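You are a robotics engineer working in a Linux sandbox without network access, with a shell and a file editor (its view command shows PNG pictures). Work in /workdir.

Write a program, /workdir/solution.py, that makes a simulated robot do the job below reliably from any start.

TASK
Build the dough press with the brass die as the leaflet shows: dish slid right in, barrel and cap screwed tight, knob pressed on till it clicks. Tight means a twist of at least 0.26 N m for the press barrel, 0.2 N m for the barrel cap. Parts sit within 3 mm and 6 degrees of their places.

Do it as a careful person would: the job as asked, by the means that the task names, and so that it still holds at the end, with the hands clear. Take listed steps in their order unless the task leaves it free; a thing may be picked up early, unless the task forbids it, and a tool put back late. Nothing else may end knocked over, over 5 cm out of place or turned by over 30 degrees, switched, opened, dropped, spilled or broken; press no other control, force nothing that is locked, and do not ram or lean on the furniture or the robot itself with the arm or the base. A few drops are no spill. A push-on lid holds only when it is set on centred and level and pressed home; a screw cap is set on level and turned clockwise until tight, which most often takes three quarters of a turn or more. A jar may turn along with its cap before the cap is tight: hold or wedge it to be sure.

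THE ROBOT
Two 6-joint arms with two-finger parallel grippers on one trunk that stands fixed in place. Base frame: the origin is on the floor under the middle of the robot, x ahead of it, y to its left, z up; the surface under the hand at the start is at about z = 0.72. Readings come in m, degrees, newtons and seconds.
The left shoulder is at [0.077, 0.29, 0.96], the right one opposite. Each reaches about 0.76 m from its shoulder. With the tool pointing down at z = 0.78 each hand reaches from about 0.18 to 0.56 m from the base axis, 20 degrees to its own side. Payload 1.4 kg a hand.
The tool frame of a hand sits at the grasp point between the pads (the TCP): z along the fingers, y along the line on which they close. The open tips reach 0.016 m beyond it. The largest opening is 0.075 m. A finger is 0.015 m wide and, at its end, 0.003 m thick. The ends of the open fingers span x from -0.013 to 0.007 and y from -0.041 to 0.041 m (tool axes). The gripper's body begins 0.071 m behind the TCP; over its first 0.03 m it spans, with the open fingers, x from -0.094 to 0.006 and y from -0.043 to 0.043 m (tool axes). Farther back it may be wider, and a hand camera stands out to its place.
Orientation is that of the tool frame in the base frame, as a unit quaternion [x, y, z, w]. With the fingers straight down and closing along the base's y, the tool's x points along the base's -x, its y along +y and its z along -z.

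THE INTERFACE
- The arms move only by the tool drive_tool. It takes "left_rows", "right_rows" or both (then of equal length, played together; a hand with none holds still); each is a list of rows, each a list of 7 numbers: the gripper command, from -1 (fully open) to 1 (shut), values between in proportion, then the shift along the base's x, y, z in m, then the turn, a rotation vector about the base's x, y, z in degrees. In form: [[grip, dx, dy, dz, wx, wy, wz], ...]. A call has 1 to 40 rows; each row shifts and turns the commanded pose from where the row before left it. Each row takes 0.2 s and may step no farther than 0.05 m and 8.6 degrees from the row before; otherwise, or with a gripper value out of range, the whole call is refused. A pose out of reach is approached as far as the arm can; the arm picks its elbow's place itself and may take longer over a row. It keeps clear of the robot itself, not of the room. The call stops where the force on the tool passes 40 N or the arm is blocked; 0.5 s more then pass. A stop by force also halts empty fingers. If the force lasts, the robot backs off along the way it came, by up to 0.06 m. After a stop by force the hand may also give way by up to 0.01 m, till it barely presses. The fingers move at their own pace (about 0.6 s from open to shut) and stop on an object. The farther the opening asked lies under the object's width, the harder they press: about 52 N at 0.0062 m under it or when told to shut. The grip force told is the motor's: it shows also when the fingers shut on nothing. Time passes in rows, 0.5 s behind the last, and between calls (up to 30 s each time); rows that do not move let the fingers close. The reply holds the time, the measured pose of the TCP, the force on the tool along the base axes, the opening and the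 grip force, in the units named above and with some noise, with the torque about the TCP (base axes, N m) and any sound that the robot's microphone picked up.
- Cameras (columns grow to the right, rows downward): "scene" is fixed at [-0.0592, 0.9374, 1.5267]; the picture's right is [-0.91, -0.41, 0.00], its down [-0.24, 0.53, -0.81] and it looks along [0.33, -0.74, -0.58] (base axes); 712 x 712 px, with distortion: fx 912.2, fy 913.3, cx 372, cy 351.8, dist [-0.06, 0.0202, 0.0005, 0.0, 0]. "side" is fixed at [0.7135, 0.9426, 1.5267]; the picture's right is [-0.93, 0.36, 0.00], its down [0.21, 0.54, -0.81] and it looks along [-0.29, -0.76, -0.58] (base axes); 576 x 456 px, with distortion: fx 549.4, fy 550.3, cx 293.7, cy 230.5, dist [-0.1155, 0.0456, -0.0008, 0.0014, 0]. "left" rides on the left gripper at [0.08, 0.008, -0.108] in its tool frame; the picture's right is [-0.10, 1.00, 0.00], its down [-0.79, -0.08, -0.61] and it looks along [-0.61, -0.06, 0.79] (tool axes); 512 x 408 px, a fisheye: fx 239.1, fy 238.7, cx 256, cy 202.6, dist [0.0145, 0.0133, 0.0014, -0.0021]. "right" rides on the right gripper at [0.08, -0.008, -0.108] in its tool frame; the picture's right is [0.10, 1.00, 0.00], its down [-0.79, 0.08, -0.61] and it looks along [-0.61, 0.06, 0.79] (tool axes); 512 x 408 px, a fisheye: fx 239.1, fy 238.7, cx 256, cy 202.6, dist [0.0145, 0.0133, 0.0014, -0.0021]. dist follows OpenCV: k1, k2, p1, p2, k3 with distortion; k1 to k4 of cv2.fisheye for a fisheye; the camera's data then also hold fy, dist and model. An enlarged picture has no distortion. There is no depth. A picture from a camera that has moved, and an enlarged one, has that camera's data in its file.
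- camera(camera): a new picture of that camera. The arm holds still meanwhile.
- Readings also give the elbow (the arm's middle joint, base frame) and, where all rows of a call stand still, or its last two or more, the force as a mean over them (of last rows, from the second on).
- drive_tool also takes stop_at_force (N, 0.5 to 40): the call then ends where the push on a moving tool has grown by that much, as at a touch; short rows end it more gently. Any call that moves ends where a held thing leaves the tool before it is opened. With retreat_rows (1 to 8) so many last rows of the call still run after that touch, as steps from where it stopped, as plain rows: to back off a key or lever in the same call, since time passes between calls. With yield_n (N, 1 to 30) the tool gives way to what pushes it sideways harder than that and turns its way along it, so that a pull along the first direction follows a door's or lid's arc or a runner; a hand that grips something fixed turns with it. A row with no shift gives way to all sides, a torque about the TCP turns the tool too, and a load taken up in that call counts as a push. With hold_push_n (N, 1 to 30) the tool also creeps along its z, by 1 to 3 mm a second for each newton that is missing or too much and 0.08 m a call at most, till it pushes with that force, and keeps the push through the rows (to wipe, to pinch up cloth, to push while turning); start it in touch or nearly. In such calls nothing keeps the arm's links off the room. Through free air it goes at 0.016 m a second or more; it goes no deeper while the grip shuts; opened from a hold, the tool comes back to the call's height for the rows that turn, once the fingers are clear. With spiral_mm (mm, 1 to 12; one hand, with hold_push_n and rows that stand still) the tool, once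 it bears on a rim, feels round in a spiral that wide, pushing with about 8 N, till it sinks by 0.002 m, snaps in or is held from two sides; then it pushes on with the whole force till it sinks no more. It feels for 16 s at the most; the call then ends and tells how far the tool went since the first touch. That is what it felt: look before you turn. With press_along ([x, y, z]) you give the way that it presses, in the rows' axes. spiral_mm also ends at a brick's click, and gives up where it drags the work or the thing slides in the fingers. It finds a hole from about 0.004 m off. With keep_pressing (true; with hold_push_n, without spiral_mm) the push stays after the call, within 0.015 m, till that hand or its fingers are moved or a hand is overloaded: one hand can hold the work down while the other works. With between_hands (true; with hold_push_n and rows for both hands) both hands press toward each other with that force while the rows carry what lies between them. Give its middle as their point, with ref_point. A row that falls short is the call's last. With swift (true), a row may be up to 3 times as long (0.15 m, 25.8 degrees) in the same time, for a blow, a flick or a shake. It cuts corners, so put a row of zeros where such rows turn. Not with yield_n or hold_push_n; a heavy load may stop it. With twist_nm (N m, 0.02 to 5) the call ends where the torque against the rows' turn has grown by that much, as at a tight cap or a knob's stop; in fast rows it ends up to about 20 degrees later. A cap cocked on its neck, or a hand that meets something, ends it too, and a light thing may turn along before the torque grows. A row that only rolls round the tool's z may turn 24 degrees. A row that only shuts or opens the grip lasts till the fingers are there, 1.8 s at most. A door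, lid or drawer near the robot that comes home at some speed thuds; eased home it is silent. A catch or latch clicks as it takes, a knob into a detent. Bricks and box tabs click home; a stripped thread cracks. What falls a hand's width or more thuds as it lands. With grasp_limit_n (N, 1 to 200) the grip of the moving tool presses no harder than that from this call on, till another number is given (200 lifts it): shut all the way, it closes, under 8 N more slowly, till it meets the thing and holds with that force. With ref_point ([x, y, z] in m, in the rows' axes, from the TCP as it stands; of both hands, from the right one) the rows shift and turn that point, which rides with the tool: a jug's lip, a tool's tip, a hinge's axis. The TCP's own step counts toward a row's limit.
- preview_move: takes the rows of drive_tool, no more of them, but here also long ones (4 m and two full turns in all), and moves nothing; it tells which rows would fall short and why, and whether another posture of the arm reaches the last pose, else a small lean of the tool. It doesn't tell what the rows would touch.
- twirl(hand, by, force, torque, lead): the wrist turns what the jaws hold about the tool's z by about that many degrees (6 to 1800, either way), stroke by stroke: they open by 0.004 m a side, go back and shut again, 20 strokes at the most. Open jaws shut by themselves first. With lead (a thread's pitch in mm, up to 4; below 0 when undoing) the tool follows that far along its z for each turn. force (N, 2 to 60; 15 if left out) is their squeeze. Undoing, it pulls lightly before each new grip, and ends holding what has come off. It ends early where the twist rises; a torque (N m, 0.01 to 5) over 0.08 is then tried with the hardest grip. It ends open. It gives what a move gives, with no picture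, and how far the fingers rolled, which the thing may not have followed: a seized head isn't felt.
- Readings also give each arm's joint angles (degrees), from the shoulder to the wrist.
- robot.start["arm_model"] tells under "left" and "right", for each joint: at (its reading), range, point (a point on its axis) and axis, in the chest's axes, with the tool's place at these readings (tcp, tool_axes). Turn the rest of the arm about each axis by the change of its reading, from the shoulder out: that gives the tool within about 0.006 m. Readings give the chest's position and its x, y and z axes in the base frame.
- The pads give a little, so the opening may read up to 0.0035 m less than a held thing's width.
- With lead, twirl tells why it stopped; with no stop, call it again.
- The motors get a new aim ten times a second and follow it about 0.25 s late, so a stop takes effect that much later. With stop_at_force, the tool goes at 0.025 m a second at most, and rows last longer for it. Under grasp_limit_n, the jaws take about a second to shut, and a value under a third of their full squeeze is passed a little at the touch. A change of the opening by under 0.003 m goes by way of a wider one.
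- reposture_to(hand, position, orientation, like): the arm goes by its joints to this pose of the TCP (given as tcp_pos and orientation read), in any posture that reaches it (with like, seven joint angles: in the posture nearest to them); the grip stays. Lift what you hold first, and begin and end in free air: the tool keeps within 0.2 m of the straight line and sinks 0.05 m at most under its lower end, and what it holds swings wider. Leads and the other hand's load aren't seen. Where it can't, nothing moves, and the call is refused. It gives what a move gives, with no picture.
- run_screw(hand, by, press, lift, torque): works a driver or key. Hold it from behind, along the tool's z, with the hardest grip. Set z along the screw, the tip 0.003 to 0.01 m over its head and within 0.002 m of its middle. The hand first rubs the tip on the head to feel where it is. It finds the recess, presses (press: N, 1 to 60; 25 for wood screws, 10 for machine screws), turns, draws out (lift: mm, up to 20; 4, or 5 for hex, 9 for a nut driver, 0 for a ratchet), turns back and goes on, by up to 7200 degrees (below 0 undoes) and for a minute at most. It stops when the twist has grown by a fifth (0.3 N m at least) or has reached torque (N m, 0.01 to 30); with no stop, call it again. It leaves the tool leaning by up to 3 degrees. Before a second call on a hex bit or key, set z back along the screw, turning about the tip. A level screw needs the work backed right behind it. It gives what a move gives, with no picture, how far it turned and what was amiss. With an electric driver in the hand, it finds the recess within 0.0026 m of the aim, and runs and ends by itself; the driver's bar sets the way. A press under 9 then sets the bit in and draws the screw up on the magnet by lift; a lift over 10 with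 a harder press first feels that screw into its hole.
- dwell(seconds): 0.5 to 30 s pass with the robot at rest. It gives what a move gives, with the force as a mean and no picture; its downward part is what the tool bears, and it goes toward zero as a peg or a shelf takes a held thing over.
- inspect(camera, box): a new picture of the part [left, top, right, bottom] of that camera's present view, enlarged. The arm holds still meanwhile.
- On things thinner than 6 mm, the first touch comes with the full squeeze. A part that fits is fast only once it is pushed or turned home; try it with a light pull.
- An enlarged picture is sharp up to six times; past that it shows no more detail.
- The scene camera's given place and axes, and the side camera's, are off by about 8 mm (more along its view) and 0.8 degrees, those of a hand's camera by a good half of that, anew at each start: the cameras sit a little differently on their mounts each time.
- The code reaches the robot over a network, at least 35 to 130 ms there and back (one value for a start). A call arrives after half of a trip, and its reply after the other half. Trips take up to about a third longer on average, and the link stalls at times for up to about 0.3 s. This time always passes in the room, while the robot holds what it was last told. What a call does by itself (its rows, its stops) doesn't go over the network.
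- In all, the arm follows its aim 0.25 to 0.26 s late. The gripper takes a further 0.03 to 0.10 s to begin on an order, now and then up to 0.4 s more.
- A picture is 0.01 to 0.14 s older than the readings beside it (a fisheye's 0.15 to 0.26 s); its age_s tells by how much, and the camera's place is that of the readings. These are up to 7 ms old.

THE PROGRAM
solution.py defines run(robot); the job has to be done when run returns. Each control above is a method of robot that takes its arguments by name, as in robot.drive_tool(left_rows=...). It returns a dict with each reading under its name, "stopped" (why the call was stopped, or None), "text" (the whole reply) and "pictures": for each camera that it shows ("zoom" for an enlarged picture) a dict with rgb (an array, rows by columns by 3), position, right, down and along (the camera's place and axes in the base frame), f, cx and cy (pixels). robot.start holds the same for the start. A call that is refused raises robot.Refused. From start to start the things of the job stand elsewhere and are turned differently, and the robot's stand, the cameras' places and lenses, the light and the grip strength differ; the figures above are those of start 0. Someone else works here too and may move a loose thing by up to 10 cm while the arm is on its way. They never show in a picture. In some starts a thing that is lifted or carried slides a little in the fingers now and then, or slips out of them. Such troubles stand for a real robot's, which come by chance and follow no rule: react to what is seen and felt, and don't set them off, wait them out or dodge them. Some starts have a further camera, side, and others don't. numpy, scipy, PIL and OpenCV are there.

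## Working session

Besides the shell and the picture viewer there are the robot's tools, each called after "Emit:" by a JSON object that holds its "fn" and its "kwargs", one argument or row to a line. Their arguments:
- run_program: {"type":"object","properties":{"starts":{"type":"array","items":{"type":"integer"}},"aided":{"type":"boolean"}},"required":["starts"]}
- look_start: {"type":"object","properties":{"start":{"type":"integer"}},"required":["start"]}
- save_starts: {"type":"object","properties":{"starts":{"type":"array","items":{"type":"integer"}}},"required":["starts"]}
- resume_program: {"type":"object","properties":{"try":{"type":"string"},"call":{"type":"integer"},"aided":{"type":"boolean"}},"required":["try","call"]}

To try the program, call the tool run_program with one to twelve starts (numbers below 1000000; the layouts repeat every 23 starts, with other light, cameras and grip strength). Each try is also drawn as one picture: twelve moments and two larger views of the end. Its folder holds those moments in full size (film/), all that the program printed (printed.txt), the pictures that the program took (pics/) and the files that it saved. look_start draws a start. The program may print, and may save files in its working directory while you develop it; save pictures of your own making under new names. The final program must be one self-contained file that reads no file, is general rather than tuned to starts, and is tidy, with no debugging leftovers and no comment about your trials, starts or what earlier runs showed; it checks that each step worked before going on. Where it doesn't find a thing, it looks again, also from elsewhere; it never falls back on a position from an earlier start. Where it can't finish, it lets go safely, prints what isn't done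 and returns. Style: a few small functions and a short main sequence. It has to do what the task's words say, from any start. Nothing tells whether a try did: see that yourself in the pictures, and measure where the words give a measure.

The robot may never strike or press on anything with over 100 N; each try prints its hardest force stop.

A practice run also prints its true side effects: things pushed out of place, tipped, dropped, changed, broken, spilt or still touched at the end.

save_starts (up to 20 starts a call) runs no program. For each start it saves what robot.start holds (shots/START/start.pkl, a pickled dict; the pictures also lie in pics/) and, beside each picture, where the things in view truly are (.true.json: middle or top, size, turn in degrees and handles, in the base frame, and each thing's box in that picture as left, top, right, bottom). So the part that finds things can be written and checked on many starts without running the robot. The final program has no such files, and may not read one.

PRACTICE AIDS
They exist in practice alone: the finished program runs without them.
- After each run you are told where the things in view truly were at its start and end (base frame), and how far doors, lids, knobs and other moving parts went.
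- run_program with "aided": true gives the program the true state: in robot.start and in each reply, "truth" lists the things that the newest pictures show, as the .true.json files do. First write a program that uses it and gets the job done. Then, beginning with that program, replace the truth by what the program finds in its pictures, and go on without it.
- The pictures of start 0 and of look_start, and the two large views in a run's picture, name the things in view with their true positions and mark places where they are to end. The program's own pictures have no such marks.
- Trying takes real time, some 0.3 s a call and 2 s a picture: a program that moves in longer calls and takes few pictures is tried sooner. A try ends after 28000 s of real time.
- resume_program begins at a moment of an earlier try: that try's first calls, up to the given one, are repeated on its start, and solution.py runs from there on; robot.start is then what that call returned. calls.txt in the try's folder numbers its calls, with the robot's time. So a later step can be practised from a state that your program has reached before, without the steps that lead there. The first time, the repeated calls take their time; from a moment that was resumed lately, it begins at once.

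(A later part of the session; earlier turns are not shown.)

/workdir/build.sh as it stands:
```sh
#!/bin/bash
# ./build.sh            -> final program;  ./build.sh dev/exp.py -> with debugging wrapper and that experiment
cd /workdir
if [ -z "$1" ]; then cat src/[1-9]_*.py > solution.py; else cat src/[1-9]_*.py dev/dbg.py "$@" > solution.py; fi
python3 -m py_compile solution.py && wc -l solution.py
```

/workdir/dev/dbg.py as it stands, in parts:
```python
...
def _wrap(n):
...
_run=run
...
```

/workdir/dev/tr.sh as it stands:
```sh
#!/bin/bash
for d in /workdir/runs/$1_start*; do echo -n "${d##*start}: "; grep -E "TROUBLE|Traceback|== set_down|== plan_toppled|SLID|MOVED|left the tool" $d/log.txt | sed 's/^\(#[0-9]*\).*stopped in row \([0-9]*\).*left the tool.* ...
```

Emit:
{"fn": "resume_program", "kwargs": {
  "try": "027_start209",
  "call": 404,
  "aided": true
}}

```text
start 209: the program ran to its end; ended at 788 s after 89 calls; force stops 0; side effects: none; picture: runs/030_start209/film.png
truly, at the start (base frame, m): press stand middle [0.421, 0.004, 0.762], turned -103.0 degrees; catch dish middle [0.415, -0.295, 0.729], turned -90.0 degrees; stick die middle [0.366, 0.129, 0.726], turned -14.0 degrees; press gasket middle [0.352, 0.224, 0.734], turned -79.0 degrees; press plunger middle [0.425, -0.168, 0.787], turned -36.0 degrees; press barrel middle [0.447, 0.144, 0.774], turned -151.0 degrees; barrel cap middle [0.33, -0.192, 0.728], turned 126.0 degrees; palm knob middle [0.493, 0.277, 0.732], turned -153.0 degrees; noodle die middle [0.34, 0.295, 0.726], turned -90.0 degrees; gasket rest middle [0.352, 0.224, 0.726], turned -79.0 degrees; leaflet middle [0.625, -0.079, 0.853], turned -90.0 degrees; blue tray left inner wall middle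 [0.42, -0.438, 0.721], turned to 0.0 degrees (shut 90.0, open 0.0); blue tray left wall top middle [0.42, -0.465, 0.721], turned to 0.0 degrees (shut 90.0, open 0.0); blue tray left front ear middle [0.331, -0.491, 0.721], turned to 0.0 degrees (shut 90.0, open 0.0); egg middle [0.707, -0.153, 1.076], turned 17.0 degrees; side plate middle [0.715, -0.15, 1.06], turned 90.0 degrees
truly, at the end (base frame, m): press stand middle [0.421, 0.004, 0.762], turned -103.0 degrees; catch dish middle [0.408, 0.008, 0.741], turned -103.0 degrees; press plunger middle [0.426, 0.003, 0.881], turned -16.0 degrees; press barrel middle [0.426, 0.003, 0.85], turned -177.0 degrees; barrel cap middle [0.426, 0.003, 0.908], turned -166.0 degrees; palm knob middle [0.493, 0.277, 0.732], turned -153.0 degrees; noodle die middle [0.34, 0.295, 0.726], turned -90.0 degrees; leaflet middle [0.625, -0.079, 0.853], turned -90.0 degrees; gasket rest middle [0.352, 0.224, 0.726], turned -79.0 degrees; side plate middle [0.715, -0.15, 1.06], turned 90.0 degrees; egg middle [0.707, -0.153, 1.076], turned 17.0 degrees; trivet middle [0.73, 0.22, 1.059], turned 90.0 degrees
truly, parts that move: blue tray left inner wall turns from 90 (shut) to 0 (open) degrees: 0 at the start, 0 to 0 on the way, 0 at the end; blue tray left wall top turns from 90 (shut) to 0 (open) degrees: 0 at the start, 0 to 0 on the way, 0 at the end; blue tray left front ear turns from 90 (shut) to 0 (open) degrees: 0 at the start, 0 to 0 on the way, 0 at the end; blue tray left outer wall turns from 90 (shut) to 0 (open) degrees: 0 at the start, 0 to 0 on the way, 0 at the end; blue tray front wall turns from 90 (shut) to 0 (open) degrees: 0 at the start, 0 to 0 on the way, 0 at the end; blue tray left back ear turns from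 90 (shut) to 0 (open) degrees: 0 at the start, 0 to 0 on the way, 0 at the end; blue tray back wall turns from 90 (shut) to 0 (open) degrees: 0 at the start, 0 to 0 on the way, 0 at the end
```

```bash
cd /workdir; python3 dev/sq.py 030_start209 "" 30 | cut -c1-330
```

```text
== survey ['cap'] <2 cap .60 e[12 -6.2 -13.9]> <2 cap .57 e[13.3 -6.1 -15.6]> <3 cap .80 e[7.7 -6.4 -1.8]> <3 cap .80 e[7.7 -6.4 -1.9]> <3 tips .96 m[-0.5 0 -0.3]>
== roll_over
== plan_upturned; cost cap 3.1; -> ['right', 'lean 30 yaw -61']
== take cap <4 cap .83 e[9.3 -4.1 -0.1]> <5 cap .86 e[9.6 -4.7 .1]>; L24.4
TROUBLE the cap is not where it was
== clear_hands
#424 r n21 p [358,-325,904] F [1.9,-0.4,-0.6] T [0.0,0.0,0.0] gap 68.9 0.1 right hand out of reach,approached as far as the arm can: row 17 (row 17: joint 4 at its end (1 is at the s
== over_seat cap <6 cap .00 e[40.4 317.5 172.9]> <6 cap .00 e[42.9 314 167.8]> <6 cap .00 e[37.4 320.3 175.9]>; -> inf
== survey ['cap'] <8 cap .95 e[10.8 -4.2 -4.7]> <8 cap .96 e[10.8 -4.2 -4.8]> <8 tips .05 m[-0.1 -0.1 -0.1]>
== plan_round cap; cost cap 2.3; -> ['right', 'lean 30 yaw -4', 42]
== take cap <9 cap .88 e[12 -4.1 -2.3]> <10 cap .82 e[12.5 -3.8 -1.8]>
== put_on <11 cap .88 e[-0.4 -0.9 1.8]> <11 press .85 m[-0.7 -0.4 .5]> <12 cap .86 e[-0.7 0 1.7]> <12 press .88 m[-0.4 .5 .2]>; L-0.8 |sta [421,4,762] y-103 t0 |cap [426,3,908] y-166 t0
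== over_seat cap <13 cap .96 e[1.1 -0.3 .2]> <13 press .86 m[1.1 -0.4 -0.6]>; -> 6.3 |cap [426,3,908] y-166 t0
END calls 475 cpu 20
```

```bash
cd /workdir && cat > dev/full.py <<'E'
_wrap('roll_over'); _wrap('plan_upturned')
@guarded
def run(robot): _run(robot)
E
./build.sh dev/full.py; rm -rf src_031; cp -r src src_031
```

```text
1607 solution.py
```

Emit:
{"fn": "run_program", "kwargs": {
  "starts": [212,213,214,215,216,217,218,219,220,221,222,229],
  "aided": false
}}

```text
start 212: the program ran to its end; ended at 970 s after 542 calls; force stops 0; side effects: none; picture: runs/031_start212/film.png
truly, at the start (base frame, m): press stand middle [0.489, -0.097, 0.762], turned -91.0 degrees; catch dish middle [0.484, -0.36, 0.729], turned -60.0 degrees; stick die middle [0.405, 0.02, 0.726], turned -66.0 degrees; press gasket middle [0.385, 0.12, 0.734], turned -123.0 degrees; press plunger middle [0.516, -0.246, 0.787], turned 171.0 degrees; press barrel middle [0.512, 0.037, 0.774], turned 46.0 degrees; barrel cap middle [0.43, -0.217, 0.728], turned -60.0 degrees; palm knob middle [0.529, 0.213, 0.732], turned 111.0 degrees; noodle die middle [0.39, 0.195, 0.726], turned -90.0 degrees; gasket rest middle [0.385, 0.12, 0.726], turned -123.0 degrees; blue tray left inner wall middle [0.47, -0.538, 0.721], turned to 0.0 degrees (shut 90.0, open 0.0); blue tray left front ear middle [0.381, -0.591, 0.721], turned to 0.0 degrees (shut 90.0, open 0.0); blue tray left wall top middle [0.47, -0.565, 0.721], turned to 0.0 degrees (shut 90.0, open 0.0)
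truly, at the end (base frame, m): press stand middle [0.489, -0.097, 0.762], turned -91.0 degrees; catch dish middle [0.475, -0.096, 0.741], turned -91.0 degrees; stick die middle [0.494, -0.098, 0.808], turned -66.0 degrees; press gasket middle [0.494, -0.097, 0.807], turned -135.0 degrees; press plunger middle [0.494, -0.097, 0.881], turned -171.0 degrees; press barrel middle [0.494, -0.098, 0.85], turned 23.0 degrees; barrel cap middle [0.494, -0.098, 0.902], turned -54.0 degrees; palm knob middle [0.494, -0.097, 0.951], turned 77.0 degrees; blue tray left front ear middle [0.381, -0.591, 0.721], turned to 0.0 degrees (shut 90.0, open 0.0); noodle die middle [0.39, 0.195, 0.726], turned -90.0 degrees; blue tray left inner wall middle [0.47, -0.538, 0.721], turned to 0.0 degrees (shut 90.0, open 0.0); blue tray left wall top middle [0.47, -0.565, 0.721], turned to 0.0 degrees (shut 90.0, open 0.0); blue tray left outer wall middle [0.47, -0.593, 0.721], turned to 0.0 degrees (shut 90.0, open 0.0); gasket rest middle [0.385, 0.12, 0.726], turned -123.0 degrees; blue tray front wall middle [0.379, -0.72, 0.721], turned to 0.0 degrees (shut 90.0, open 0.0); blue tray left back ear middle [0.559, -0.591, 0.721], turned to 0.0 degrees (shut 90.0, open 0.0)
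truly, parts that move: blue tray left inner wall turns from 90 (shut) to 0 (open) degrees: 0 at the start, 0 to 0 on the way, 0 at the end; blue tray left front ear turns from 90 (shut) to 0 (open) degrees: 0 at the start, 0 to 0 on the way, 0 at the end; blue tray left wall top turns from 90 (shut) to 0 (open) degrees: 0 at the start, 0 to 0 on the way, 0 at the end; blue tray left outer wall turns from 90 (shut) to 0 (open) degrees: 0 at the start, 0 to 0 on the way, 0 at the end; blue tray left back ear turns from 90 (shut) to 0 (open) degrees: 0 at the start, 0 to 0 on the way, 0 at the end; blue tray front wall turns from 90 (shut) to 0 (open) degrees: 0 at the start, 0 to 0 on the way, 0 at the end

start 213: the program ran to its end; ended at 914 s after 519 calls; force stops 0; side effects: none; picture: runs/031_start213/film.png
truly, at the start (base frame, m): press stand middle [0.43, 0.005, 0.762], turned 18.0 degrees; catch dish middle [0.504, -0.294, 0.729], turned -6.0 degrees; stick die middle [0.385, 0.152, 0.726], turned -158.0 degrees; press gasket middle [0.455, 0.241, 0.734], turned -90.0 degrees; press plunger middle [0.522, -0.152, 0.787], turned 52.0 degrees; press barrel middle [0.53, 0.155, 0.774], turned 38.0 degrees; barrel cap middle [0.404, -0.188, 0.728], turned -93.0 degrees; palm knob middle [0.685, 0.246, 0.732], turned 47.0 degrees; noodle die middle [0.39, 0.295, 0.726], turned -90.0 degrees; gasket rest middle [0.455, 0.241, 0.726], turned -90.0 degrees; blue tray left inner wall middle [0.47, -0.438, 0.721], turned to 0.0 degrees (shut 90.0, open 0.0); blue tray left front ear middle [0.381, -0.491, 0.721], turned to 0.0 degrees (shut 90.0, open 0.0); blue tray left wall top middle [0.47, -0.465, 0.721], turned to 0.0 degrees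 (shut 90.0, open 0.0)
truly, at the end (base frame, m): press stand middle [0.43, 0.005, 0.762], turned 18.0 degrees; catch dish middle [0.434, -0.008, 0.741], turned 17.0 degrees; stick die middle [0.428, 0.01, 0.808], turned -172.0 degrees; press gasket middle [0.429, 0.01, 0.807], turned -140.0 degrees; press plunger middle [0.428, 0.01, 0.881], turned 76.0 degrees; press barrel middle [0.428, 0.01, 0.85], turned 6.0 degrees; barrel cap middle [0.428, 0.01, 0.902], turned -74.0 degrees; palm knob middle [0.428, 0.01, 0.951], turned 14.0 degrees; noodle die middle [0.39, 0.295, 0.726], turned -90.0 degrees; blue tray left front ear middle [0.381, -0.491, 0.721], turned to 0.0 degrees (shut 90.0, open 0.0); blue tray left inner wall middle [0.47, -0.438, 0.721], turned to 0.0 degrees (shut 90.0, open 0.0); blue tray left wall top middle [0.47, -0.465, 0.721], turned to 0.0 degrees (shut 90.0, open 0.0); blue tray left outer wall middle [0.47, -0.493, 0.721], turned to 0.0 degrees (shut 90.0, open 0.0); gasket rest middle [0.455, 0.241, 0.726], turned -90.0 degrees; blue tray front wall middle [0.379, -0.62, 0.721], turned to 0.0 degrees (shut 90.0, open 0.0); blue tray left back ear middle [0.559, -0.491, 0.721], turned to 0.0 degrees (shut 90.0, open 0.0)
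truly, parts that move: blue tray left inner wall turns from 90 (shut) to 0 (open) degrees: 0 at the start, 0 to 0 on the way, 0 at the end; blue tray left front ear turns from 90 (shut) to 0 (open) degrees: 0 at the start, 0 to 0 on the way, 0 at the end; blue tray left wall top turns from 90 (shut) to 0 (open) degrees: 0 at the start, 0 to 0 on the way, 0 at the end; blue tray left outer wall turns from 90 (shut) to 0 (open) degrees: 0 at the start, 0 to 0 on the way, 0 at the end; blue tray front wall turns from 90 (shut) to 0 (open) degrees: 0 at the start, 0 to 0 on the way, 0 at the end; blue tray left back ear turns from 90 (shut) to 0 (open) degrees: 0 at the start, 0 to 0 on the way, 0 at the end; blue tray back wall turns from 90 (shut) to 0 (open) degrees: 0 at the start, 0 to 0 on the way, 0 at the end

start 214: the program ran to its end; ended at 1023 s after 574 calls; force stops 0; side effects: none; picture: runs/031_start214/film.png
truly, at the start (base frame, m): press stand middle [0.46, -0.03, 0.762], turned -90.0 degrees; catch dish middle [0.453, -0.332, 0.729], turned -18.0 degrees; stick die middle [0.382, 0.084, 0.726], turned -154.0 degrees; press gasket middle [0.417, 0.167, 0.734], turned -94.0 degrees; press plunger middle [0.477, -0.175, 0.787], turned 45.0 degrees; press barrel middle [0.458, 0.089, 0.774], turned 102.0 degrees; barrel cap middle [0.374, -0.175, 0.728], turned 31.0 degrees; palm knob middle [0.564, 0.195, 0.732], turned 109.0 degrees; gasket rest middle [0.417, 0.167, 0.726], turned -94.0 degrees; noodle die middle [0.39, 0.245, 0.726], turned -90.0 degrees; blue tray left inner wall middle [0.47, -0.488, 0.721], turned to 0.0 degrees (shut 90.0, open 0.0); blue tray left front ear middle [0.381, -0.541, 0.721],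 turned to 0.0 degrees (shut 90.0, open 0.0); blue tray left wall top middle [0.47, -0.515, 0.721], turned to 0.0 degrees (shut 90.0, open 0.0); blue tray left outer wall middle [0.47, -0.543, 0.721], turned to 0.0 degrees (shut 90.0, open 0.0); blue tray left back ear middle [0.559, -0.541, 0.721], turned to 0.0 degrees (shut 90.0, open 0.0); leaflet middle [0.727, -0.093, 0.853], turned -104.0 degrees
truly, at the end (base frame, m): press stand middle [0.46, -0.03, 0.762], turned -90.0 degrees; catch dish middle [0.446, -0.029, 0.741], turned 90.0 degrees; stick die middle [0.465, -0.03, 0.808], turned 177.0 degrees; press gasket middle [0.465, -0.03, 0.807], turned -120.0 degrees; press plunger middle [0.465, -0.03, 0.881], turned 62.0 degrees; press barrel middle [0.465, -0.03, 0.85], turned 80.0 degrees; barrel cap middle [0.465, -0.03, 0.902], turned 41.0 degrees; palm knob middle [0.465, -0.03, 0.951], turned 81.0 degrees; noodle die middle [0.39, 0.245, 0.726], turned -90.0 degrees; blue tray left front ear middle [0.381, -0.541, 0.721], turned to 0.0 degrees (shut 90.0, open 0.0); blue tray left inner wall middle [0.47, -0.488, 0.721], turned to 0.0 degrees (shut 90.0, open 0.0); blue tray left wall top middle [0.47, -0.515, 0.721], turned to 0.0 degrees (shut 90.0, open 0.0); gasket rest middle [0.417, 0.167, 0.726], turned -94.0 degrees; blue tray left outer wall middle [0.47, -0.543, 0.721], turned to 0.0 degrees (shut 90.0, open 0.0); blue tray front wall middle [0.379, -0.67, 0.721], turned to 0.0 degrees (shut 90.0, open 0.0); blue tray left back ear middle [0.559, -0.541, 0.721], turned to 0.0 degrees (shut 90.0, open 0.0)
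truly, parts that move: blue tray left inner wall turns from 90 (shut) to 0 (open) degrees: 0 at the start, 0 to 0 on the way, 0 at the end; blue tray left front ear turns from 90 (shut) to 0 (open) degrees: 0 at the start, 0 to 0 on the way, 0 at the end; blue tray left wall top turns from 90 (shut) to 0 (open) degrees: 0 at the start, 0 to 0 on the way, 0 at the end; blue tray left outer wall turns from 90 (shut) to 0 (open) degrees: 0 at the start, 0 to 0 on the way, 0 at the end; blue tray left back ear turns from 90 (shut) to 0 (open) degrees: 0 at the start, 0 to 0 on the way, 0 at the end; blue tray front wall turns from 90 (shut) to 0 (open) degrees: 0 at the start, 0 to 0 on the way, 0 at the end

start 215: the program ran to its end; ended at 842 s after 482 calls; force stops 0; side effects: none; picture: runs/031_start215/film.png
truly, at the start (base frame, m): press stand middle [0.486, 0.084, 0.762], turned -89.0 degrees; catch dish middle [0.479, -0.241, 0.729], turned -127.0 degrees; stick die middle [0.443, 0.239, 0.726], turned -174.0 degrees; press gasket middle [0.429, 0.308, 0.734], turned -100.0 degrees; press plunger middle [0.515, -0.053, 0.787], turned 18.0 degrees; press barrel middle [0.521, 0.233, 0.774], turned 54.0 degrees; barrel cap middle [0.427, -0.071, 0.728], turned -91.0 degrees; palm knob middle [0.619, 0.305, 0.732], turned 61.0 degrees; gasket rest middle [0.429, 0.308, 0.726], turned -100.0 degrees; noodle die middle [0.44, 0.395, 0.726], turned -90.0 degrees; blue tray left inner wall middle [0.52, -0.338, 0.721], turned to 0.0 degrees (shut 90.0, open 0.0); blue tray left front ear middle [0.431, -0.391, 0.721], turned to 0.0 degrees (shut 90.0, open 0.0); blue tray left wall top middle [0.52, -0.365, 0.721], turned to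 0.0 degrees (shut 90.0, open 0.0); blue tray left outer wall middle [0.52, -0.392, 0.721], turned to 0.0 degrees (shut 90.0, open 0.0)
truly, at the end (base frame, m): press stand middle [0.486, 0.084, 0.762], turned -89.0 degrees; catch dish middle [0.473, 0.083, 0.741], turned -88.0 degrees; stick die middle [0.491, 0.084, 0.808], turned 166.0 degrees; press gasket middle [0.491, 0.084, 0.807], turned -107.0 degrees; press plunger middle [0.492, 0.084, 0.881], turned 29.0 degrees; press barrel middle [0.491, 0.084, 0.85], turned 26.0 degrees; barrel cap middle [0.491, 0.084, 0.902], turned -74.0 degrees; palm knob middle [0.492, 0.084, 0.951], turned 34.0 degrees; noodle die middle [0.44, 0.395, 0.726], turned -90.0 degrees; gasket rest middle [0.429, 0.308, 0.726], turned -100.0 degrees; blue tray left front ear middle [0.431, -0.391, 0.721], turned to 0.0 degrees (shut 90.0, open 0.0); blue tray front wall middle [0.43, -0.52, 0.721], turned to 0.0 degrees (shut 90.0, open 0.0); blue tray left outer wall middle [0.52, -0.392, 0.721], turned to 0.0 degrees (shut 90.0, open 0.0); blue tray left wall top middle [0.52, -0.365, 0.721], turned to 0.0 degrees (shut 90.0, open 0.0); blue tray left inner wall middle [0.52, -0.338, 0.721], turned to 0.0 degrees (shut 90.0, open 0.0); blue tray middle [0.52, -0.52, 0.721], turned -90.0 degrees
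truly, parts that move: blue tray left inner wall turns from 90 (shut) to 0 (open) degrees: 0 at the start, 0 to 0 on the way, 0 at the end; blue tray left front ear turns from 90 (shut) to 0 (open) degrees: 0 at the start, 0 to 0 on the way, 0 at the end; blue tray left wall top turns from 90 (shut) to 0 (open) degrees: 0 at the start, 0 to 0 on the way, 0 at the end; blue tray left outer wall turns from 90 (shut) to 0 (open) degrees: 0 at the start, 0 to 0 on the way, 0 at the end; blue tray front wall turns from 90 (shut) to 0 (open) degrees: 0 at the start, 0 to 0 on the way, 0 at the end; blue tray right front ear turns from 90 (shut) to 0 (open) degrees: 0 at the start, 0 to 0 on the way, 0 at the end; blue tray left back ear turns from 90 (shut) to 0 (open) degrees: 0 at the start, 0 to 0 on the way, 0 at the end

start 216: the program ran to its end; ended at 908 s after 514 calls; force stops 0; side effects: none; picture: runs/031_start216/film.png
truly, at the start (base frame, m): press stand middle [0.434, -0.054, 0.762], turned -89.0 degrees; catch dish middle [0.374, -0.307, 0.729], turned -99.0 degrees; stick die middle [0.291, -0.024, 0.726], turned 5.0 degrees; press gasket middle [0.321, 0.168, 0.734], turned -76.0 degrees; press plunger middle [0.499, -0.332, 0.787], turned 75.0 degrees; press barrel middle [0.436, 0.08, 0.774], turned 4.0 degrees; barrel cap middle [0.464, -0.205, 0.728], turned -124.0 degrees; palm knob middle [0.436, 0.224, 0.732], turned 155.0 degrees; noodle die middle [0.34, 0.245, 0.726], turned -90.0 degrees; gasket rest middle [0.321, 0.168, 0.726], turned -76.0 degrees; blue tray left inner wall middle [0.42, -0.488, 0.721], turned to 0.0 degrees (shut 90.0, open 0.0); blue tray left front ear middle [0.331, -0.541, 0.721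], turned to 0.0 degrees (shut 90.0, open 0.0); blue tray left wall top middle [0.42, -0.515, 0.721], turned to 0.0 degrees (shut 90.0, open 0.0); blue tray left outer wall middle [0.42, -0.543, 0.721], turned to 0.0 degrees (shut 90.0, open 0.0); blue tray left back ear middle [0.509, -0.541, 0.721], turned to 0.0 degrees (shut 90.0, open 0.0); egg middle [0.707, -0.203, 1.076], turned 17.0 degrees
truly, at the end (base frame, m): press stand middle [0.434, -0.054, 0.762], turned -89.0 degrees; catch dish middle [0.42, -0.053, 0.741], turned -89.0 degrees; stick die middle [0.439, -0.054, 0.808], turned -12.0 degrees; press gasket middle [0.439, -0.054, 0.807], turned -134.0 degrees; press plunger middle [0.439, -0.053, 0.881], turned 112.0 degrees; press barrel middle [0.439, -0.054, 0.85], turned -18.0 degrees; barrel cap middle [0.439, -0.054, 0.902], turned -107.0 degrees; palm knob middle [0.439, -0.053, 0.951], turned 123.0 degrees; noodle die middle [0.34, 0.245, 0.726], turned -90.0 degrees; blue tray left front ear middle [0.331, -0.541, 0.721], turned to 0.0 degrees (shut 90.0, open 0.0); blue tray left inner wall middle [0.42, -0.488, 0.721], turned to 0.0 degrees (shut 90.0, open 0.0); blue tray left wall top middle [0.42, -0.515, 0.721], turned to 0.0 degrees (shut 90.0, open 0.0); blue tray left outer wall middle [0.42, -0.543, 0.721], turned to 0.0 degrees (shut 90.0, open 0.0); gasket rest middle [0.321, 0.168, 0.726], turned -76.0 degrees; blue tray left back ear middle [0.509, -0.541, 0.721], turned to 0.0 degrees (shut 90.0, open 0.0); blue tray front wall middle [0.329, -0.67, 0.721], turned to 0.0 degrees (shut 90.0, open 0.0)
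truly, parts that move: blue tray left inner wall turns from 90 (shut) to 0 (open) degrees: 0 at the start, 0 to 0 on the way, 0 at the end; blue tray left front ear turns from 90 (shut) to 0 (open) degrees: 0 at the start, 0 to 0 on the way, 0 at the end; blue tray left wall top turns from 90 (shut) to 0 (open) degrees: 0 at the start, 0 to 0 on the way, 0 at the end; blue tray left outer wall turns from 90 (shut) to 0 (open) degrees: 0 at the start, 0 to 0 on the way, 0 at the end; blue tray left back ear turns from 90 (shut) to 0 (open) degrees: 0 at the start, 0 to 0 on the way, 0 at the end; blue tray front wall turns from 90 (shut) to 0 (open) degrees: 0 at the start, 0 to 0 on the way, 0 at the end

start 217: the program ran to its end; ended at 900 s after 529 calls; force stops 0; side effects: none; picture: runs/031_start217/film.png
truly, at the start (base frame, m): press stand middle [0.494, 0.066, 0.762], turned -85.0 degrees; catch dish middle [0.486, -0.209, 0.729], turned 9.0 degrees; stick die middle [0.432, 0.196, 0.726], turned 22.0 degrees; press gasket middle [0.447, 0.271, 0.734], turned -81.0 degrees; press plunger middle [0.529, -0.073, 0.787], turned -117.0 degrees; press barrel middle [0.57, 0.209, 0.774], turned -96.0 degrees; barrel cap middle [0.423, -0.096, 0.728], turned -177.0 degrees; palm knob middle [0.546, 0.33, 0.732], turned 32.0 degrees; gasket rest middle [0.447, 0.271, 0.726], turned -81.0 degrees; noodle die middle [0.44, 0.345, 0.726], turned -90.0 degrees; blue tray left inner wall middle [0.52, -0.388, 0.721], turned to 0.0 degrees (shut 90.0, open 0.0); blue tray left front ear middle [0.431, -0.441, 0.721], turned to 0.0 degrees (shut 90.0, open 0.0); blue tray left wall top middle [0.52, -0.415, 0.721], turned to 0.0 degrees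 (shut 90.0, open 0.0)
truly, at the end (base frame, m): press stand middle [0.494, 0.066, 0.762], turned -85.0 degrees; catch dish middle [0.481, 0.063, 0.741], turned 95.0 degrees; stick die middle [0.499, 0.066, 0.808], turned 8.0 degrees; press gasket middle [0.499, 0.066, 0.807], turned -116.0 degrees; press plunger middle [0.499, 0.066, 0.881], turned -107.0 degrees; press barrel middle [0.499, 0.066, 0.85], turned -125.0 degrees; barrel cap middle [0.499, 0.066, 0.902], turned -158.0 degrees; palm knob middle [0.499, 0.066, 0.951], turned 0.0 degrees; noodle die middle [0.44, 0.345, 0.726], turned -90.0 degrees; blue tray left front ear middle [0.431, -0.441, 0.721], turned to 0.0 degrees (shut 90.0, open 0.0); gasket rest middle [0.447, 0.271, 0.726], turned -81.0 degrees; blue tray left inner wall middle [0.52, -0.388, 0.721], turned to 0.0 degrees (shut 90.0, open 0.0); blue tray left wall top middle [0.52, -0.415, 0.721], turned to 0.0 degrees (shut 90.0, open 0.0); blue tray front wall middle [0.429, -0.57, 0.721], turned to 0.0 degrees (shut 90.0, open 0.0); blue tray left outer wall middle [0.52, -0.443, 0.721], turned to 0.0 degrees (shut 90.0, open 0.0); blue tray middle [0.52, -0.57, 0.721], turned -90.0 degrees
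truly, parts that move: blue tray left inner wall turns from 90 (shut) to 0 (open) degrees: 0 at the start, 0 to 0 on the way, 0 at the end; blue tray left front ear turns from 90 (shut) to 0 (open) degrees: 0 at the start, 0 to 0 on the way, 0 at the end; blue tray left wall top turns from 90 (shut) to 0 (open) degrees: 0 at the start, 0 to 0 on the way, 0 at the end; blue tray front wall turns from 90 (shut) to 0 (open) degrees: 0 at the start, 0 to 0 on the way, 0 at the end; blue tray left outer wall turns from 90 (shut) to 0 (open) degrees: 0 at the start, 0 to 0 on the way, 0 at the end; blue tray left back ear turns from 90 (shut) to 0 (open) degrees: 0 at the start, 0 to 0 on the way, 0 at the end

start 218: the program ran to its end; ended at 1051 s after 574 calls; force stops 0; side effects: none; picture: runs/031_start218/film.png
truly, at the start (base frame, m): press stand middle [0.583, 0.02, 0.762], turned -94.0 degrees; catch dish middle [0.519, -0.275, 0.729], turned -106.0 degrees; stick die middle [0.488, 0.142, 0.726], turned -77.0 degrees; press gasket middle [0.477, 0.214, 0.734], turned -72.0 degrees; press plunger middle [0.436, -0.129, 0.787], turned -4.0 degrees; press barrel middle [0.596, 0.161, 0.774], turned 176.0 degrees; barrel cap middle [0.522, -0.154, 0.728], turned 129.0 degrees; palm knob middle [0.654, 0.264, 0.732], turned -153.0 degrees; noodle die middle [0.49, 0.295, 0.726], turned -90.0 degrees; blue tray left inner wall middle [0.57, -0.438, 0.721], turned to 0.0 degrees (shut 90.0, open 0.0); blue tray left front ear middle [0.481, -0.491, 0.721], turned to 0.0 degrees (shut 90.0, open 0.0); gasket rest middle [0.477, 0.214, 0.726], turned -72.0 degrees; blue tray left wall top middle [0.57, -0.465, 0.721], turned to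 0.0 degrees (shut 90.0, open 0.0)
truly, at the end (base frame, m): press stand middle [0.583, 0.021, 0.762], turned -95.0 degrees; catch dish middle [0.57, 0.023, 0.741], turned -95.0 degrees; stick die middle [0.588, 0.02, 0.808], turned -74.0 degrees; press gasket middle [0.588, 0.02, 0.807], turned -116.0 degrees; press plunger middle [0.588, 0.021, 0.881], turned 2.0 degrees; press barrel middle [0.588, 0.02, 0.85], turned 150.0 degrees; barrel cap middle [0.588, 0.02, 0.902], turned 141.0 degrees; palm knob middle [0.588, 0.021, 0.951], turned -146.0 degrees; blue tray left front ear middle [0.481, -0.491, 0.721], turned to 0.0 degrees (shut 90.0, open 0.0); noodle die middle [0.49, 0.295, 0.726], turned -90.0 degrees; gasket rest middle [0.477, 0.214, 0.726], turned -72.0 degrees; blue tray left inner wall middle [0.57, -0.438, 0.721], turned to 0.0 degrees (shut 90.0, open 0.0); blue tray left wall top middle [0.57, -0.465, 0.721], turned to 0.0 degrees (shut 90.0, open 0.0); blue tray left outer wall middle [0.57, -0.493, 0.721], turned to 0.0 degrees (shut 90.0, open 0.0); blue tray front wall middle [0.479, -0.62, 0.721], turned to 0.0 degrees (shut 90.0, open 0.0); blue tray middle [0.57, -0.62, 0.721], turned -90.0 degrees
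truly, parts that move: blue tray left inner wall turns from 90 (shut) to 0 (open) degrees: 0 at the start, 0 to 0 on the way, 0 at the end; blue tray left front ear turns from 90 (shut) to 0 (open) degrees: 0 at the start, 0 to 0 on the way, 0 at the end; blue tray left wall top turns from 90 (shut) to 0 (open) degrees: 0 at the start, 0 to 0 on the way, 0 at the end; blue tray front wall turns from 90 (shut) to 0 (open) degrees: 0 at the start, 0 to 0 on the way, 0 at the end; blue tray left outer wall turns from 90 (shut) to 0 (open) degrees: 0 at the start, 0 to 0 on the way, 0 at the end; blue tray left back ear turns from 90 (shut) to 0 (open) degrees: 0 at the start, 0 to 0 on the way, 0 at the end

start 219: the program ran to its end; ended at 890 s after 502 calls; force stops 0; side effects: none; picture: runs/031_start219/film.png
truly, at the start (base frame, m): press stand middle [0.341, 0.048, 0.762], turned -83.0 degrees; catch dish middle [0.402, -0.254, 0.729], turned -115.0 degrees; stick die middle [0.282, 0.166, 0.726], turned 161.0 degrees; press gasket middle [0.32, 0.284, 0.734], turned -92.0 degrees; press plunger middle [0.374, -0.102, 0.787], turned -23.0 degrees; press barrel middle [0.434, 0.229, 0.774], turned 120.0 degrees; barrel cap middle [0.294, -0.087, 0.728], turned -32.0 degrees; palm knob middle [0.524, 0.36, 0.732], turned 18.0 degrees; gasket rest middle [0.32, 0.284, 0.726], turned -92.0 degrees; noodle die middle [0.29, 0.345, 0.726], turned -90.0 degrees; leaflet middle [0.629, 0.032, 0.853], turned -78.0 degrees; trivet middle [0.68, 0.27, 1.059], turned 90.0 degrees; egg middle [0.657, -0.102, 1.076], turned 17.0 degrees; side plate middle [0.665, -0.1, 1.06], turned 90.0 degrees; blue tray left inner wall middle [0.37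, -0.388, 0.721], turned to 0.0 degrees (shut 90.0, open 0.0); blue tray left wall top middle [0.37, -0.415, 0.721], turned to 0.0 degrees (shut 90.0, open 0.0)
truly, at the end (base frame, m): press stand middle [0.341, 0.048, 0.762], turned -83.0 degrees; catch dish middle [0.328, 0.047, 0.741], turned -83.0 degrees; stick die middle [0.346, 0.048, 0.808], turned 160.0 degrees; press gasket middle [0.346, 0.048, 0.807], turned -131.0 degrees; press plunger middle [0.347, 0.048, 0.881], turned -4.0 degrees; press barrel middle [0.346, 0.048, 0.85], turned 79.0 degrees; barrel cap middle [0.346, 0.048, 0.902], turned -25.0 degrees; palm knob middle [0.347, 0.048, 0.951], turned -21.0 degrees; noodle die middle [0.29, 0.345, 0.726], turned -90.0 degrees; blue tray left front ear middle [0.281, -0.441, 0.721], turned to 0.0 degrees (shut 90.0, open 0.0); blue tray left inner wall middle [0.37, -0.388, 0.721], turned to 0.0 degrees (shut 90.0, open 0.0); blue tray left wall top middle [0.37, -0.415, 0.721], turned to 0.0 degrees (shut 90.0, open 0.0); gasket rest middle [0.32, 0.284, 0.726], turned -92.0 degrees; blue tray left outer wall middle [0.37, -0.442, 0.721], turned to 0.0 degrees (shut 90.0, open 0.0); blue tray left back ear middle [0.459, -0.441, 0.721], turned to 0.0 degrees (shut 90.0, open 0.0); blue tray front wall middle [0.28, -0.57, 0.721], turned to 0.0 degrees (shut 90.0, open 0.0)
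truly, parts that move: blue tray left inner wall turns from 90 (shut) to 0 (open) degrees: 0 at the start, 0 to 0 on the way, 0 at the end; blue tray left wall top turns from 90 (shut) to 0 (open) degrees: 0 at the start, 0 to 0 on the way, 0 at the end; blue tray left front ear turns from 90 (shut) to 0 (open) degrees: 0 at the start, 0 to 0 on the way, 0 at the end; blue tray left outer wall turns from 90 (shut) to 0 (open) degrees: 0 at the start, 0 to 0 on the way, 0 at the end; blue tray left back ear turns from 90 (shut) to 0 (open) degrees: 0 at the start, 0 to 0 on the way, 0 at the end; blue tray front wall turns from 90 (shut) to 0 (open) degrees: 0 at the start, 0 to 0 on the way, 0 at the end

start 220: the program ran to its end; ended at 929 s after 530 calls; force stops 0; side effects: none; picture: runs/031_start220/film.png
truly, at the start (base frame, m): press stand middle [0.477, 0.119, 0.762], turned -96.0 degrees; catch dish middle [0.515, -0.193, 0.729], turned -60.0 degrees; stick die middle [0.374, 0.232, 0.726], turned -123.0 degrees; press gasket middle [0.394, 0.327, 0.734], turned -95.0 degrees; press plunger middle [0.55, -0.012, 0.787], turned 99.0 degrees; press barrel middle [0.502, 0.266, 0.774], turned 126.0 degrees; barrel cap middle [0.416, -0.068, 0.728], turned 159.0 degrees; palm knob middle [0.557, 0.398, 0.732], turned 121.0 degrees; gasket rest middle [0.394, 0.327, 0.726], turned -95.0 degrees; noodle die middle [0.39, 0.395, 0.726], turned -90.0 degrees; blue tray left inner wall middle [0.47, -0.338, 0.721], turned to 0.0 degrees (shut 90.0, open 0.0); blue tray left front ear middle [0.381, -0.391, 0.721], turned to 0.0 degrees (shut 90.0, open 0.0); blue tray left wall top middle [0.47, -0.365, 0.721], turned to 0.0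 degrees (shut 90.0, open 0.0); blue tray left outer wall middle [0.47, -0.392, 0.721], turned to 0.0 degrees (shut 90.0, open 0.0); leaflet middle [0.714, 0.088, 0.853], turned -90.0 degrees; blue tray left back ear middle [0.559, -0.391, 0.721], turned to 0.0 degrees (shut 90.0, open 0.0)
truly, at the end (base frame, m): press stand middle [0.477, 0.119, 0.762], turned -97.0 degrees; catch dish middle [0.464, 0.119, 0.741], turned 84.0 degrees; stick die middle [0.482, 0.118, 0.808], turned -134.0 degrees; press gasket middle [0.482, 0.118, 0.807], turned -123.0 degrees; press plunger middle [0.483, 0.118, 0.881], turned 108.0 degrees; press barrel middle [0.482, 0.118, 0.85], turned 93.0 degrees; barrel cap middle [0.482, 0.118, 0.902], turned -180.0 degrees; palm knob middle [0.483, 0.118, 0.951], turned 86.0 degrees; blue tray left front ear middle [0.381, -0.391, 0.721], turned to 0.0 degrees (shut 90.0, open 0.0); noodle die middle [0.39, 0.395, 0.726], turned -90.0 degrees; gasket rest middle [0.394, 0.327, 0.726], turned -95.0 degrees; blue tray front wall middle [0.38, -0.52, 0.721], turned to 0.0 degrees (shut 90.0, open 0.0); blue tray left outer wall middle [0.47, -0.392, 0.721], turned to 0.0 degrees (shut 90.0, open 0.0); blue tray left wall top middle [0.47, -0.365, 0.721], turned to 0.0 degrees (shut 90.0, open 0.0); blue tray left inner wall middle [0.47, -0.338, 0.721], turned to 0.0 degrees (shut 90.0, open 0.0); blue tray middle [0.47, -0.52, 0.721], turned -90.0 degrees
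truly, parts that move: blue tray left inner wall turns from 90 (shut) to 0 (open) degrees: 0 at the start, 0 to 0 on the way, 0 at the end; blue tray left front ear turns from 90 (shut) to 0 (open) degrees: 0 at the start, 0 to 0 on the way, 0 at the end; blue tray left wall top turns from 90 (shut) to 0 (open) degrees: 0 at the start, 0 to 0 on the way, 0 at the end; blue tray left outer wall turns from 90 (shut) to 0 (open) degrees: 0 at the start, 0 to 0 on the way, 0 at the end; blue tray left back ear turns from 90 (shut) to 0 (open) degrees: 0 at the start, 0 to 0 on the way, 0 at the end; blue tray front wall turns from 90 (shut) to 0 (open) degrees: 0 at the start, 0 to 0 on the way, 0 at the end; blue tray back wall turns from 90 (shut) to 0 (open) degrees: 0 at the start, 0 to 0 on the way, 0 at the end

start 221: the program ran to its end; ended at 1039 s after 579 calls; force stops 0; side effects: none; picture: runs/031_start221/film.png
truly, at the start (base frame, m): press stand middle [0.522, 0.0, 0.762], turned -82.0 degrees; catch dish middle [0.478, -0.321, 0.729], turned -71.0 degrees; stick die middle [0.445, 0.148, 0.726], turned 126.0 degrees; press gasket middle [0.511, 0.252, 0.734], turned -92.0 degrees; press plunger middle [0.533, -0.13, 0.787], turned 85.0 degrees; press barrel middle [0.579, 0.124, 0.774], turned -9.0 degrees; barrel cap middle [0.41, -0.167, 0.728], turned 73.0 degrees; palm knob middle [0.58, 0.238, 0.732], turned -176.0 degrees; noodle die middle [0.44, 0.295, 0.726], turned -90.0 degrees; blue tray left inner wall middle [0.52, -0.438, 0.721], turned to 0.0 degrees (shut 90.0, open 0.0); blue tray left front ear middle [0.431, -0.491, 0.721], turned to 0.0 degrees (shut 90.0, open 0.0); blue tray left wall top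 middle [0.52, -0.465, 0.721], turned to 0.0 degrees (shut 90.0, open 0.0); blue tray left outer wall middle [0.52, -0.493, 0.721], turned to 0.0 degrees (shut 90.0, open 0.0); gasket rest middle [0.511, 0.252, 0.726], turned -92.0 degrees
truly, at the end (base frame, m): press stand middle [0.522, 0.0, 0.762], turned -82.0 degrees; catch dish middle [0.509, -0.005, 0.745], turned 99.0 degrees; stick die middle [0.527, 0.0, 0.808], turned 115.0 degrees; press gasket middle [0.527, 0.0, 0.807], turned -118.0 degrees; press plunger middle [0.527, 0.001, 0.881], turned 99.0 degrees; press barrel middle [0.527, 0.001, 0.85], turned -32.0 degrees; barrel cap middle [0.527, 0.001, 0.902], turned 84.0 degrees; palm knob middle [0.527, 0.001, 0.951], turned 159.0 degrees; blue tray left front ear middle [0.431, -0.491, 0.721], turned to 0.0 degrees (shut 90.0, open 0.0); noodle die middle [0.44, 0.295, 0.726], turned -90.0 degrees; blue tray left inner wall middle [0.52, -0.438, 0.721], turned to 0.0 degrees (shut 90.0, open 0.0); blue tray left wall top middle [0.52, -0.465, 0.721], turned to 0.0 degrees (shut 90.0, open 0.0); blue tray left outer wall middle [0.52, -0.493, 0.721], turned to 0.0 degrees (shut 90.0, open 0.0); gasket rest middle [0.511, 0.252, 0.726], turned -92.0 degrees; blue tray front wall middle [0.429, -0.62, 0.721], turned to 0.0 degrees (shut 90.0, open 0.0); blue tray middle [0.52, -0.62, 0.721], turned -90.0 degrees
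truly, parts that move: blue tray left inner wall turns from 90 (shut) to 0 (open) degrees: 0 at the start, 0 to 0 on the way, 0 at the end; blue tray left front ear turns from 90 (shut) to 0 (open) degrees: 0 at the start, 0 to 0 on the way, 0 at the end; blue tray left wall top turns from 90 (shut) to 0 (open) degrees: 0 at the start, 0 to 0 on the way, 0 at the end; blue tray left outer wall turns from 90 (shut) to 0 (open) degrees: 0 at the start, 0 to 0 on the way, 0 at the end; blue tray front wall turns from 90 (shut) to 0 (open) degrees: 0 at the start, 0 to 0 on the way, 0 at the end; blue tray left back ear turns from 90 (shut) to 0 (open) degrees: 0 at the start, 0 to 0 on the way, 0 at the end

start 222: the program ran to its end; ended at 994 s after 594 calls; force stops 0; side effects: none; picture: runs/031_start222/film.png
truly, at the start (base frame, m): press stand middle [0.519, 0.038, 0.762], turned -82.0 degrees; catch dish middle [0.505, -0.226, 0.729], turned 71.0 degrees; stick die middle [0.446, 0.15, 0.726], turned 175.0 degrees; press gasket middle [0.478, 0.259, 0.734], turned -104.0 degrees; press plunger middle [0.507, -0.094, 0.787], turned 51.0 degrees; press barrel middle [0.57, 0.201, 0.774], turned 164.0 degrees; barrel cap middle [0.424, -0.115, 0.728], turned 10.0 degrees; palm knob middle [0.545, 0.328, 0.732], turned -93.0 degrees; blue tray left front ear middle [0.431, -0.441, 0.721], turned to 0.0 degrees (shut 90.0, open 0.0); blue tray front wall middle [0.429, -0.57, 0.721], turned to 0.0 degrees (shut 90.0, open 0.0); gasket rest middle [0.478, 0.259, 0.726], turned -104.0 degrees; noodle die middle [0.44, 0.345, 0.726], turned -90.0 degrees; blue tray left outer wall middle [0.52, -0.443, 0.721], turned to 0.0 degrees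 (shut 90.0, open 0.0); blue tray left wall top middle [0.52, -0.415, 0.721], turned to 0.0 degrees (shut 90.0, open 0.0); blue tray left inner wall middle [0.52, -0.388, 0.721], turned to 0.0 degrees (shut 90.0, open 0.0); blue tray middle [0.52, -0.57, 0.721], turned -90.0 degrees
truly, at the end (base frame, m): press stand middle [0.519, 0.038, 0.762], turned -82.0 degrees; catch dish middle [0.505, 0.036, 0.741], turned 99.0 degrees; stick die middle [0.524, 0.038, 0.808], turned 166.0 degrees; press gasket middle [0.524, 0.038, 0.807], turned -118.0 degrees; press plunger middle [0.524, 0.039, 0.881], turned 64.0 degrees; press barrel middle [0.524, 0.039, 0.85], turned 134.0 degrees; barrel cap middle [0.524, 0.039, 0.902], turned 28.0 degrees; palm knob middle [0.524, 0.039, 0.951], turned -127.0 degrees; noodle die middle [0.44, 0.345, 0.726], turned -90.0 degrees; blue tray left front ear middle [0.431, -0.441, 0.721], turned to 0.0 degrees (shut 90.0, open 0.0); gasket rest middle [0.478, 0.259, 0.726], turned -104.0 degrees; blue tray front wall middle [0.429, -0.57, 0.721], turned to 0.0 degrees (shut 90.0, open 0.0); blue tray left inner wall middle [0.52, -0.388, 0.721], turned to 0.0 degrees (shut 90.0, open 0.0); blue tray left wall top middle [0.52, -0.415, 0.721], turned to 0.0 degrees (shut 90.0, open 0.0); blue tray left outer wall middle [0.52, -0.443, 0.721], turned to 0.0 degrees (shut 90.0, open 0.0); blue tray middle [0.52, -0.57, 0.721], turned -90.0 degrees
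truly, parts that move: blue tray left front ear turns from 90 (shut) to 0 (open) degrees: 0 at the start, 0 to 0 on the way, 0 at the end; blue tray front wall turns from 90 (shut) to 0 (open) degrees: 0 at the start, 0 to 0 on the way, 0 at the end; blue tray left outer wall turns from 90 (shut) to 0 (open) degrees: 0 at the start, 0 to 0 on the way, 0 at the end; blue tray left wall top turns from 90 (shut) to 0 (open) degrees: 0 at the start, 0 to 0 on the way, 0 at the end; blue tray left inner wall turns from 90 (shut) to 0 (open) degrees: 0 at the start, 0 to 0 on the way, 0 at the end; blue tray left back ear turns from 90 (shut) to 0 (open) degrees: 0 at the start, 0 to 0 on the way, 0 at the end

start 229: the program ran to its end; ended at 987 s after 564 calls; force stops 0; side effects: none; picture: runs/031_start229/film.png
truly, at the start (base frame, m): press stand middle [0.472, 0.006, 0.762], turned -78.0 degrees; catch dish middle [0.425, -0.34, 0.729], turned 83.0 degrees; stick die middle [0.353, 0.133, 0.726], turned -128.0 degrees; press gasket middle [0.49, 0.273, 0.734], turned -61.0 degrees; press plunger middle [0.435, -0.153, 0.787], turned 28.0 degrees; press barrel middle [0.552, 0.167, 0.774], turned -111.0 degrees; barrel cap middle [0.35, -0.176, 0.728], turned 116.0 degrees; palm knob middle [0.654, 0.251, 0.732], turned -149.0 degrees; noodle die middle [0.39, 0.295, 0.726], turned -90.0 degrees; blue tray left inner wall middle [0.47, -0.438, 0.721], turned to 0.0 degrees (shut 90.0, open 0.0); gasket rest middle [0.49, 0.273, 0.726], turned -61.0 degrees; blue tray left wall top middle [0.47, -0.465, 0.721], turned to 0.0 degrees (shut 90.0, open 0.0); blue tray left front ear middle [0.381, -0.491, 0.721], turned to 0.0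 degrees (shut 90.0, open 0.0); blue tray left outer wall middle [0.47, -0.493, 0.721], turned to 0.0 degrees (shut 90.0, open 0.0); leaflet middle [0.725, -0.05, 0.853], turned -91.0 degrees; egg middle [0.757, -0.153, 1.076], turned 17.0 degrees
truly, at the end (base frame, m): press stand middle [0.472, 0.007, 0.762], turned -78.0 degrees; catch dish middle [0.459, 0.005, 0.741], turned -79.0 degrees; stick die middle [0.477, 0.009, 0.808], turned -134.0 degrees; press gasket middle [0.477, 0.009, 0.807], turned -125.0 degrees; press plunger middle [0.478, 0.008, 0.881], turned 43.0 degrees; press barrel middle [0.477, 0.008, 0.85], turned -143.0 degrees; barrel cap middle [0.477, 0.008, 0.902], turned 118.0 degrees; palm knob middle [0.478, 0.008, 0.951], turned -180.0 degrees; noodle die middle [0.39, 0.295, 0.726], turned -90.0 degrees; blue tray left front ear middle [0.381, -0.491, 0.721], turned to 0.0 degrees (shut 90.0, open 0.0); blue tray left inner wall middle [0.47, -0.438, 0.721], turned to 0.0 degrees (shut 90.0, open 0.0); blue tray left wall top middle [0.47, -0.465, 0.721], turned to 0.0 degrees (shut 90.0, open 0.0); blue tray left outer wall middle [0.47, -0.493, 0.721], turned to 0.0 degrees (shut 90.0, open 0.0); gasket rest middle [0.49, 0.273, 0.726], turned -61.0 degrees; blue tray front wall middle [0.379, -0.62, 0.721], turned to 0.0 degrees (shut 90.0, open 0.0); blue tray left back ear middle [0.559, -0.491, 0.721], turned to 0.0 degrees (shut 90.0, open 0.0)
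truly, parts that move: blue tray left inner wall turns from 90 (shut) to 0 (open) degrees: 0 at the start, 0 to 0 on the way, 0 at the end; blue tray left wall top turns from 90 (shut) to 0 (open) degrees: 0 at the start, 0 to 0 on the way, 0 at the end; blue tray left front ear turns from 90 (shut) to 0 (open) degrees: 0 at the start, 0 to 0 on the way, 0 at the end; blue tray left outer wall turns from 90 (shut) to 0 (open) degrees: 0 at the start, 0 to 0 on the way, 0 at the end; blue tray front wall turns from 90 (shut) to 0 (open) degrees: 0 at the start, 0 to 0 on the way, 0 at the end; blue tray left back ear turns from 90 (shut) to 0 (open) degrees: 0 at the start, 0 to 0 on the way, 0 at the end; blue tray back wall turns from 90 (shut) to 0 (open) degrees: 0 at the start, 0 to 0 on the way, 0 at the end
```

```bash
cd /workdir; cat runs/031_start*/printed.txt; bash dev/tr.sh 031 500 | grep -v '^$'; python3 dev/sq.py 031_start221 "plan_dish" 14 | cut -c1-700; grep -h "over_seat dish" -A4 runs/031_start*/log.txt | grep -- "->" | tr -d '\n'
```

```text
212: T:knob gone;
213: SLID dish [2 0 -4 0 -1 0.];
214: #151 SLIPOUT row 8;T:die notbetween;
215: SLID die [4 -0 4 0 2 -0.];
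216: 
217: 
218: SLID plunger [2 -0 -4 0 3 -0.];
219: 
220: T:dish has been moved;SLID dish [3 -0 -5 -0 -1 0.];
221: T:dish does not lie in its place;
222: #62 SLIPOUT row 6;T:dish notbetween;
229: 
== plan_dish; cost dish 4.3; -> ('right', array([3., -61., 28]), 'lean 20', (0.07, -0.06, 0.02))
== take dish <31 dish .89 m[-0.4 -0.1 -0.2]> <32 dish .66 m[0.6 .3 -0.4]>
== slide_dish (0.07, -0.06, 0.02) <33 dish .77 m[-0.3 -0.5 1.4]> <33 press .71 m[-3.1 .1 -0.2]> <34 dish .87 m[0.2 -0.1 -0.5]> <34 press .83 m[-0.4 1.1 1.4]>; L4.0; L11.0; L-3.8; L3.0; L-0.8; L1.8; L-0.8
== over_seat dish <35 dish .78 m[2.5 -6.1 3.4]> <35 press .89 m[1.8 -2.6 -0.2]>; -> inf
TROUBLE the dish does not lie in its place
== clear_hands
== over_seat dish <36 dish .80 m[0.1 -0.4 3.5]> <36 press .82 m[0.2 2.6 -0.1]>; -> 2.4
CHECKPOINT dish call 143
== plan_round die; cost die 3.7; -> ['left', 'lean 30 yaw -23', -11]
== take die <37 die .92 m[0.3 0 -0.1]> <38 die .94 m[0.2 .5 .6]>
== put_on <39 die .90 m[0.2 -0.3 .2]> <39 press .87 m[0.7 -2.3 .5]> <40 die .88 m[-0.2 .2 .2]> <40 press .91 m[0 -0.1 .6]>; L0.2
== over_seat die <41 die .90 m[0.2 .3 -0.5]> <41 press .86 m[0.2 .2 -0.5]>; -> -0.1
CHECKPOINT die call 182
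== plan_round gasket; cost gasket 3.7; -> ['left', 'lean 30 yaw -7', -26]
   -> 1.1   -> 0.4   -> 1.4   -> 1.4   -> 1.0   -> 0.0   -> 1.3   -> 0.7   -> -0.3   -> inf   -> 2.4   -> inf   -> 0.6   -> 2.7
```

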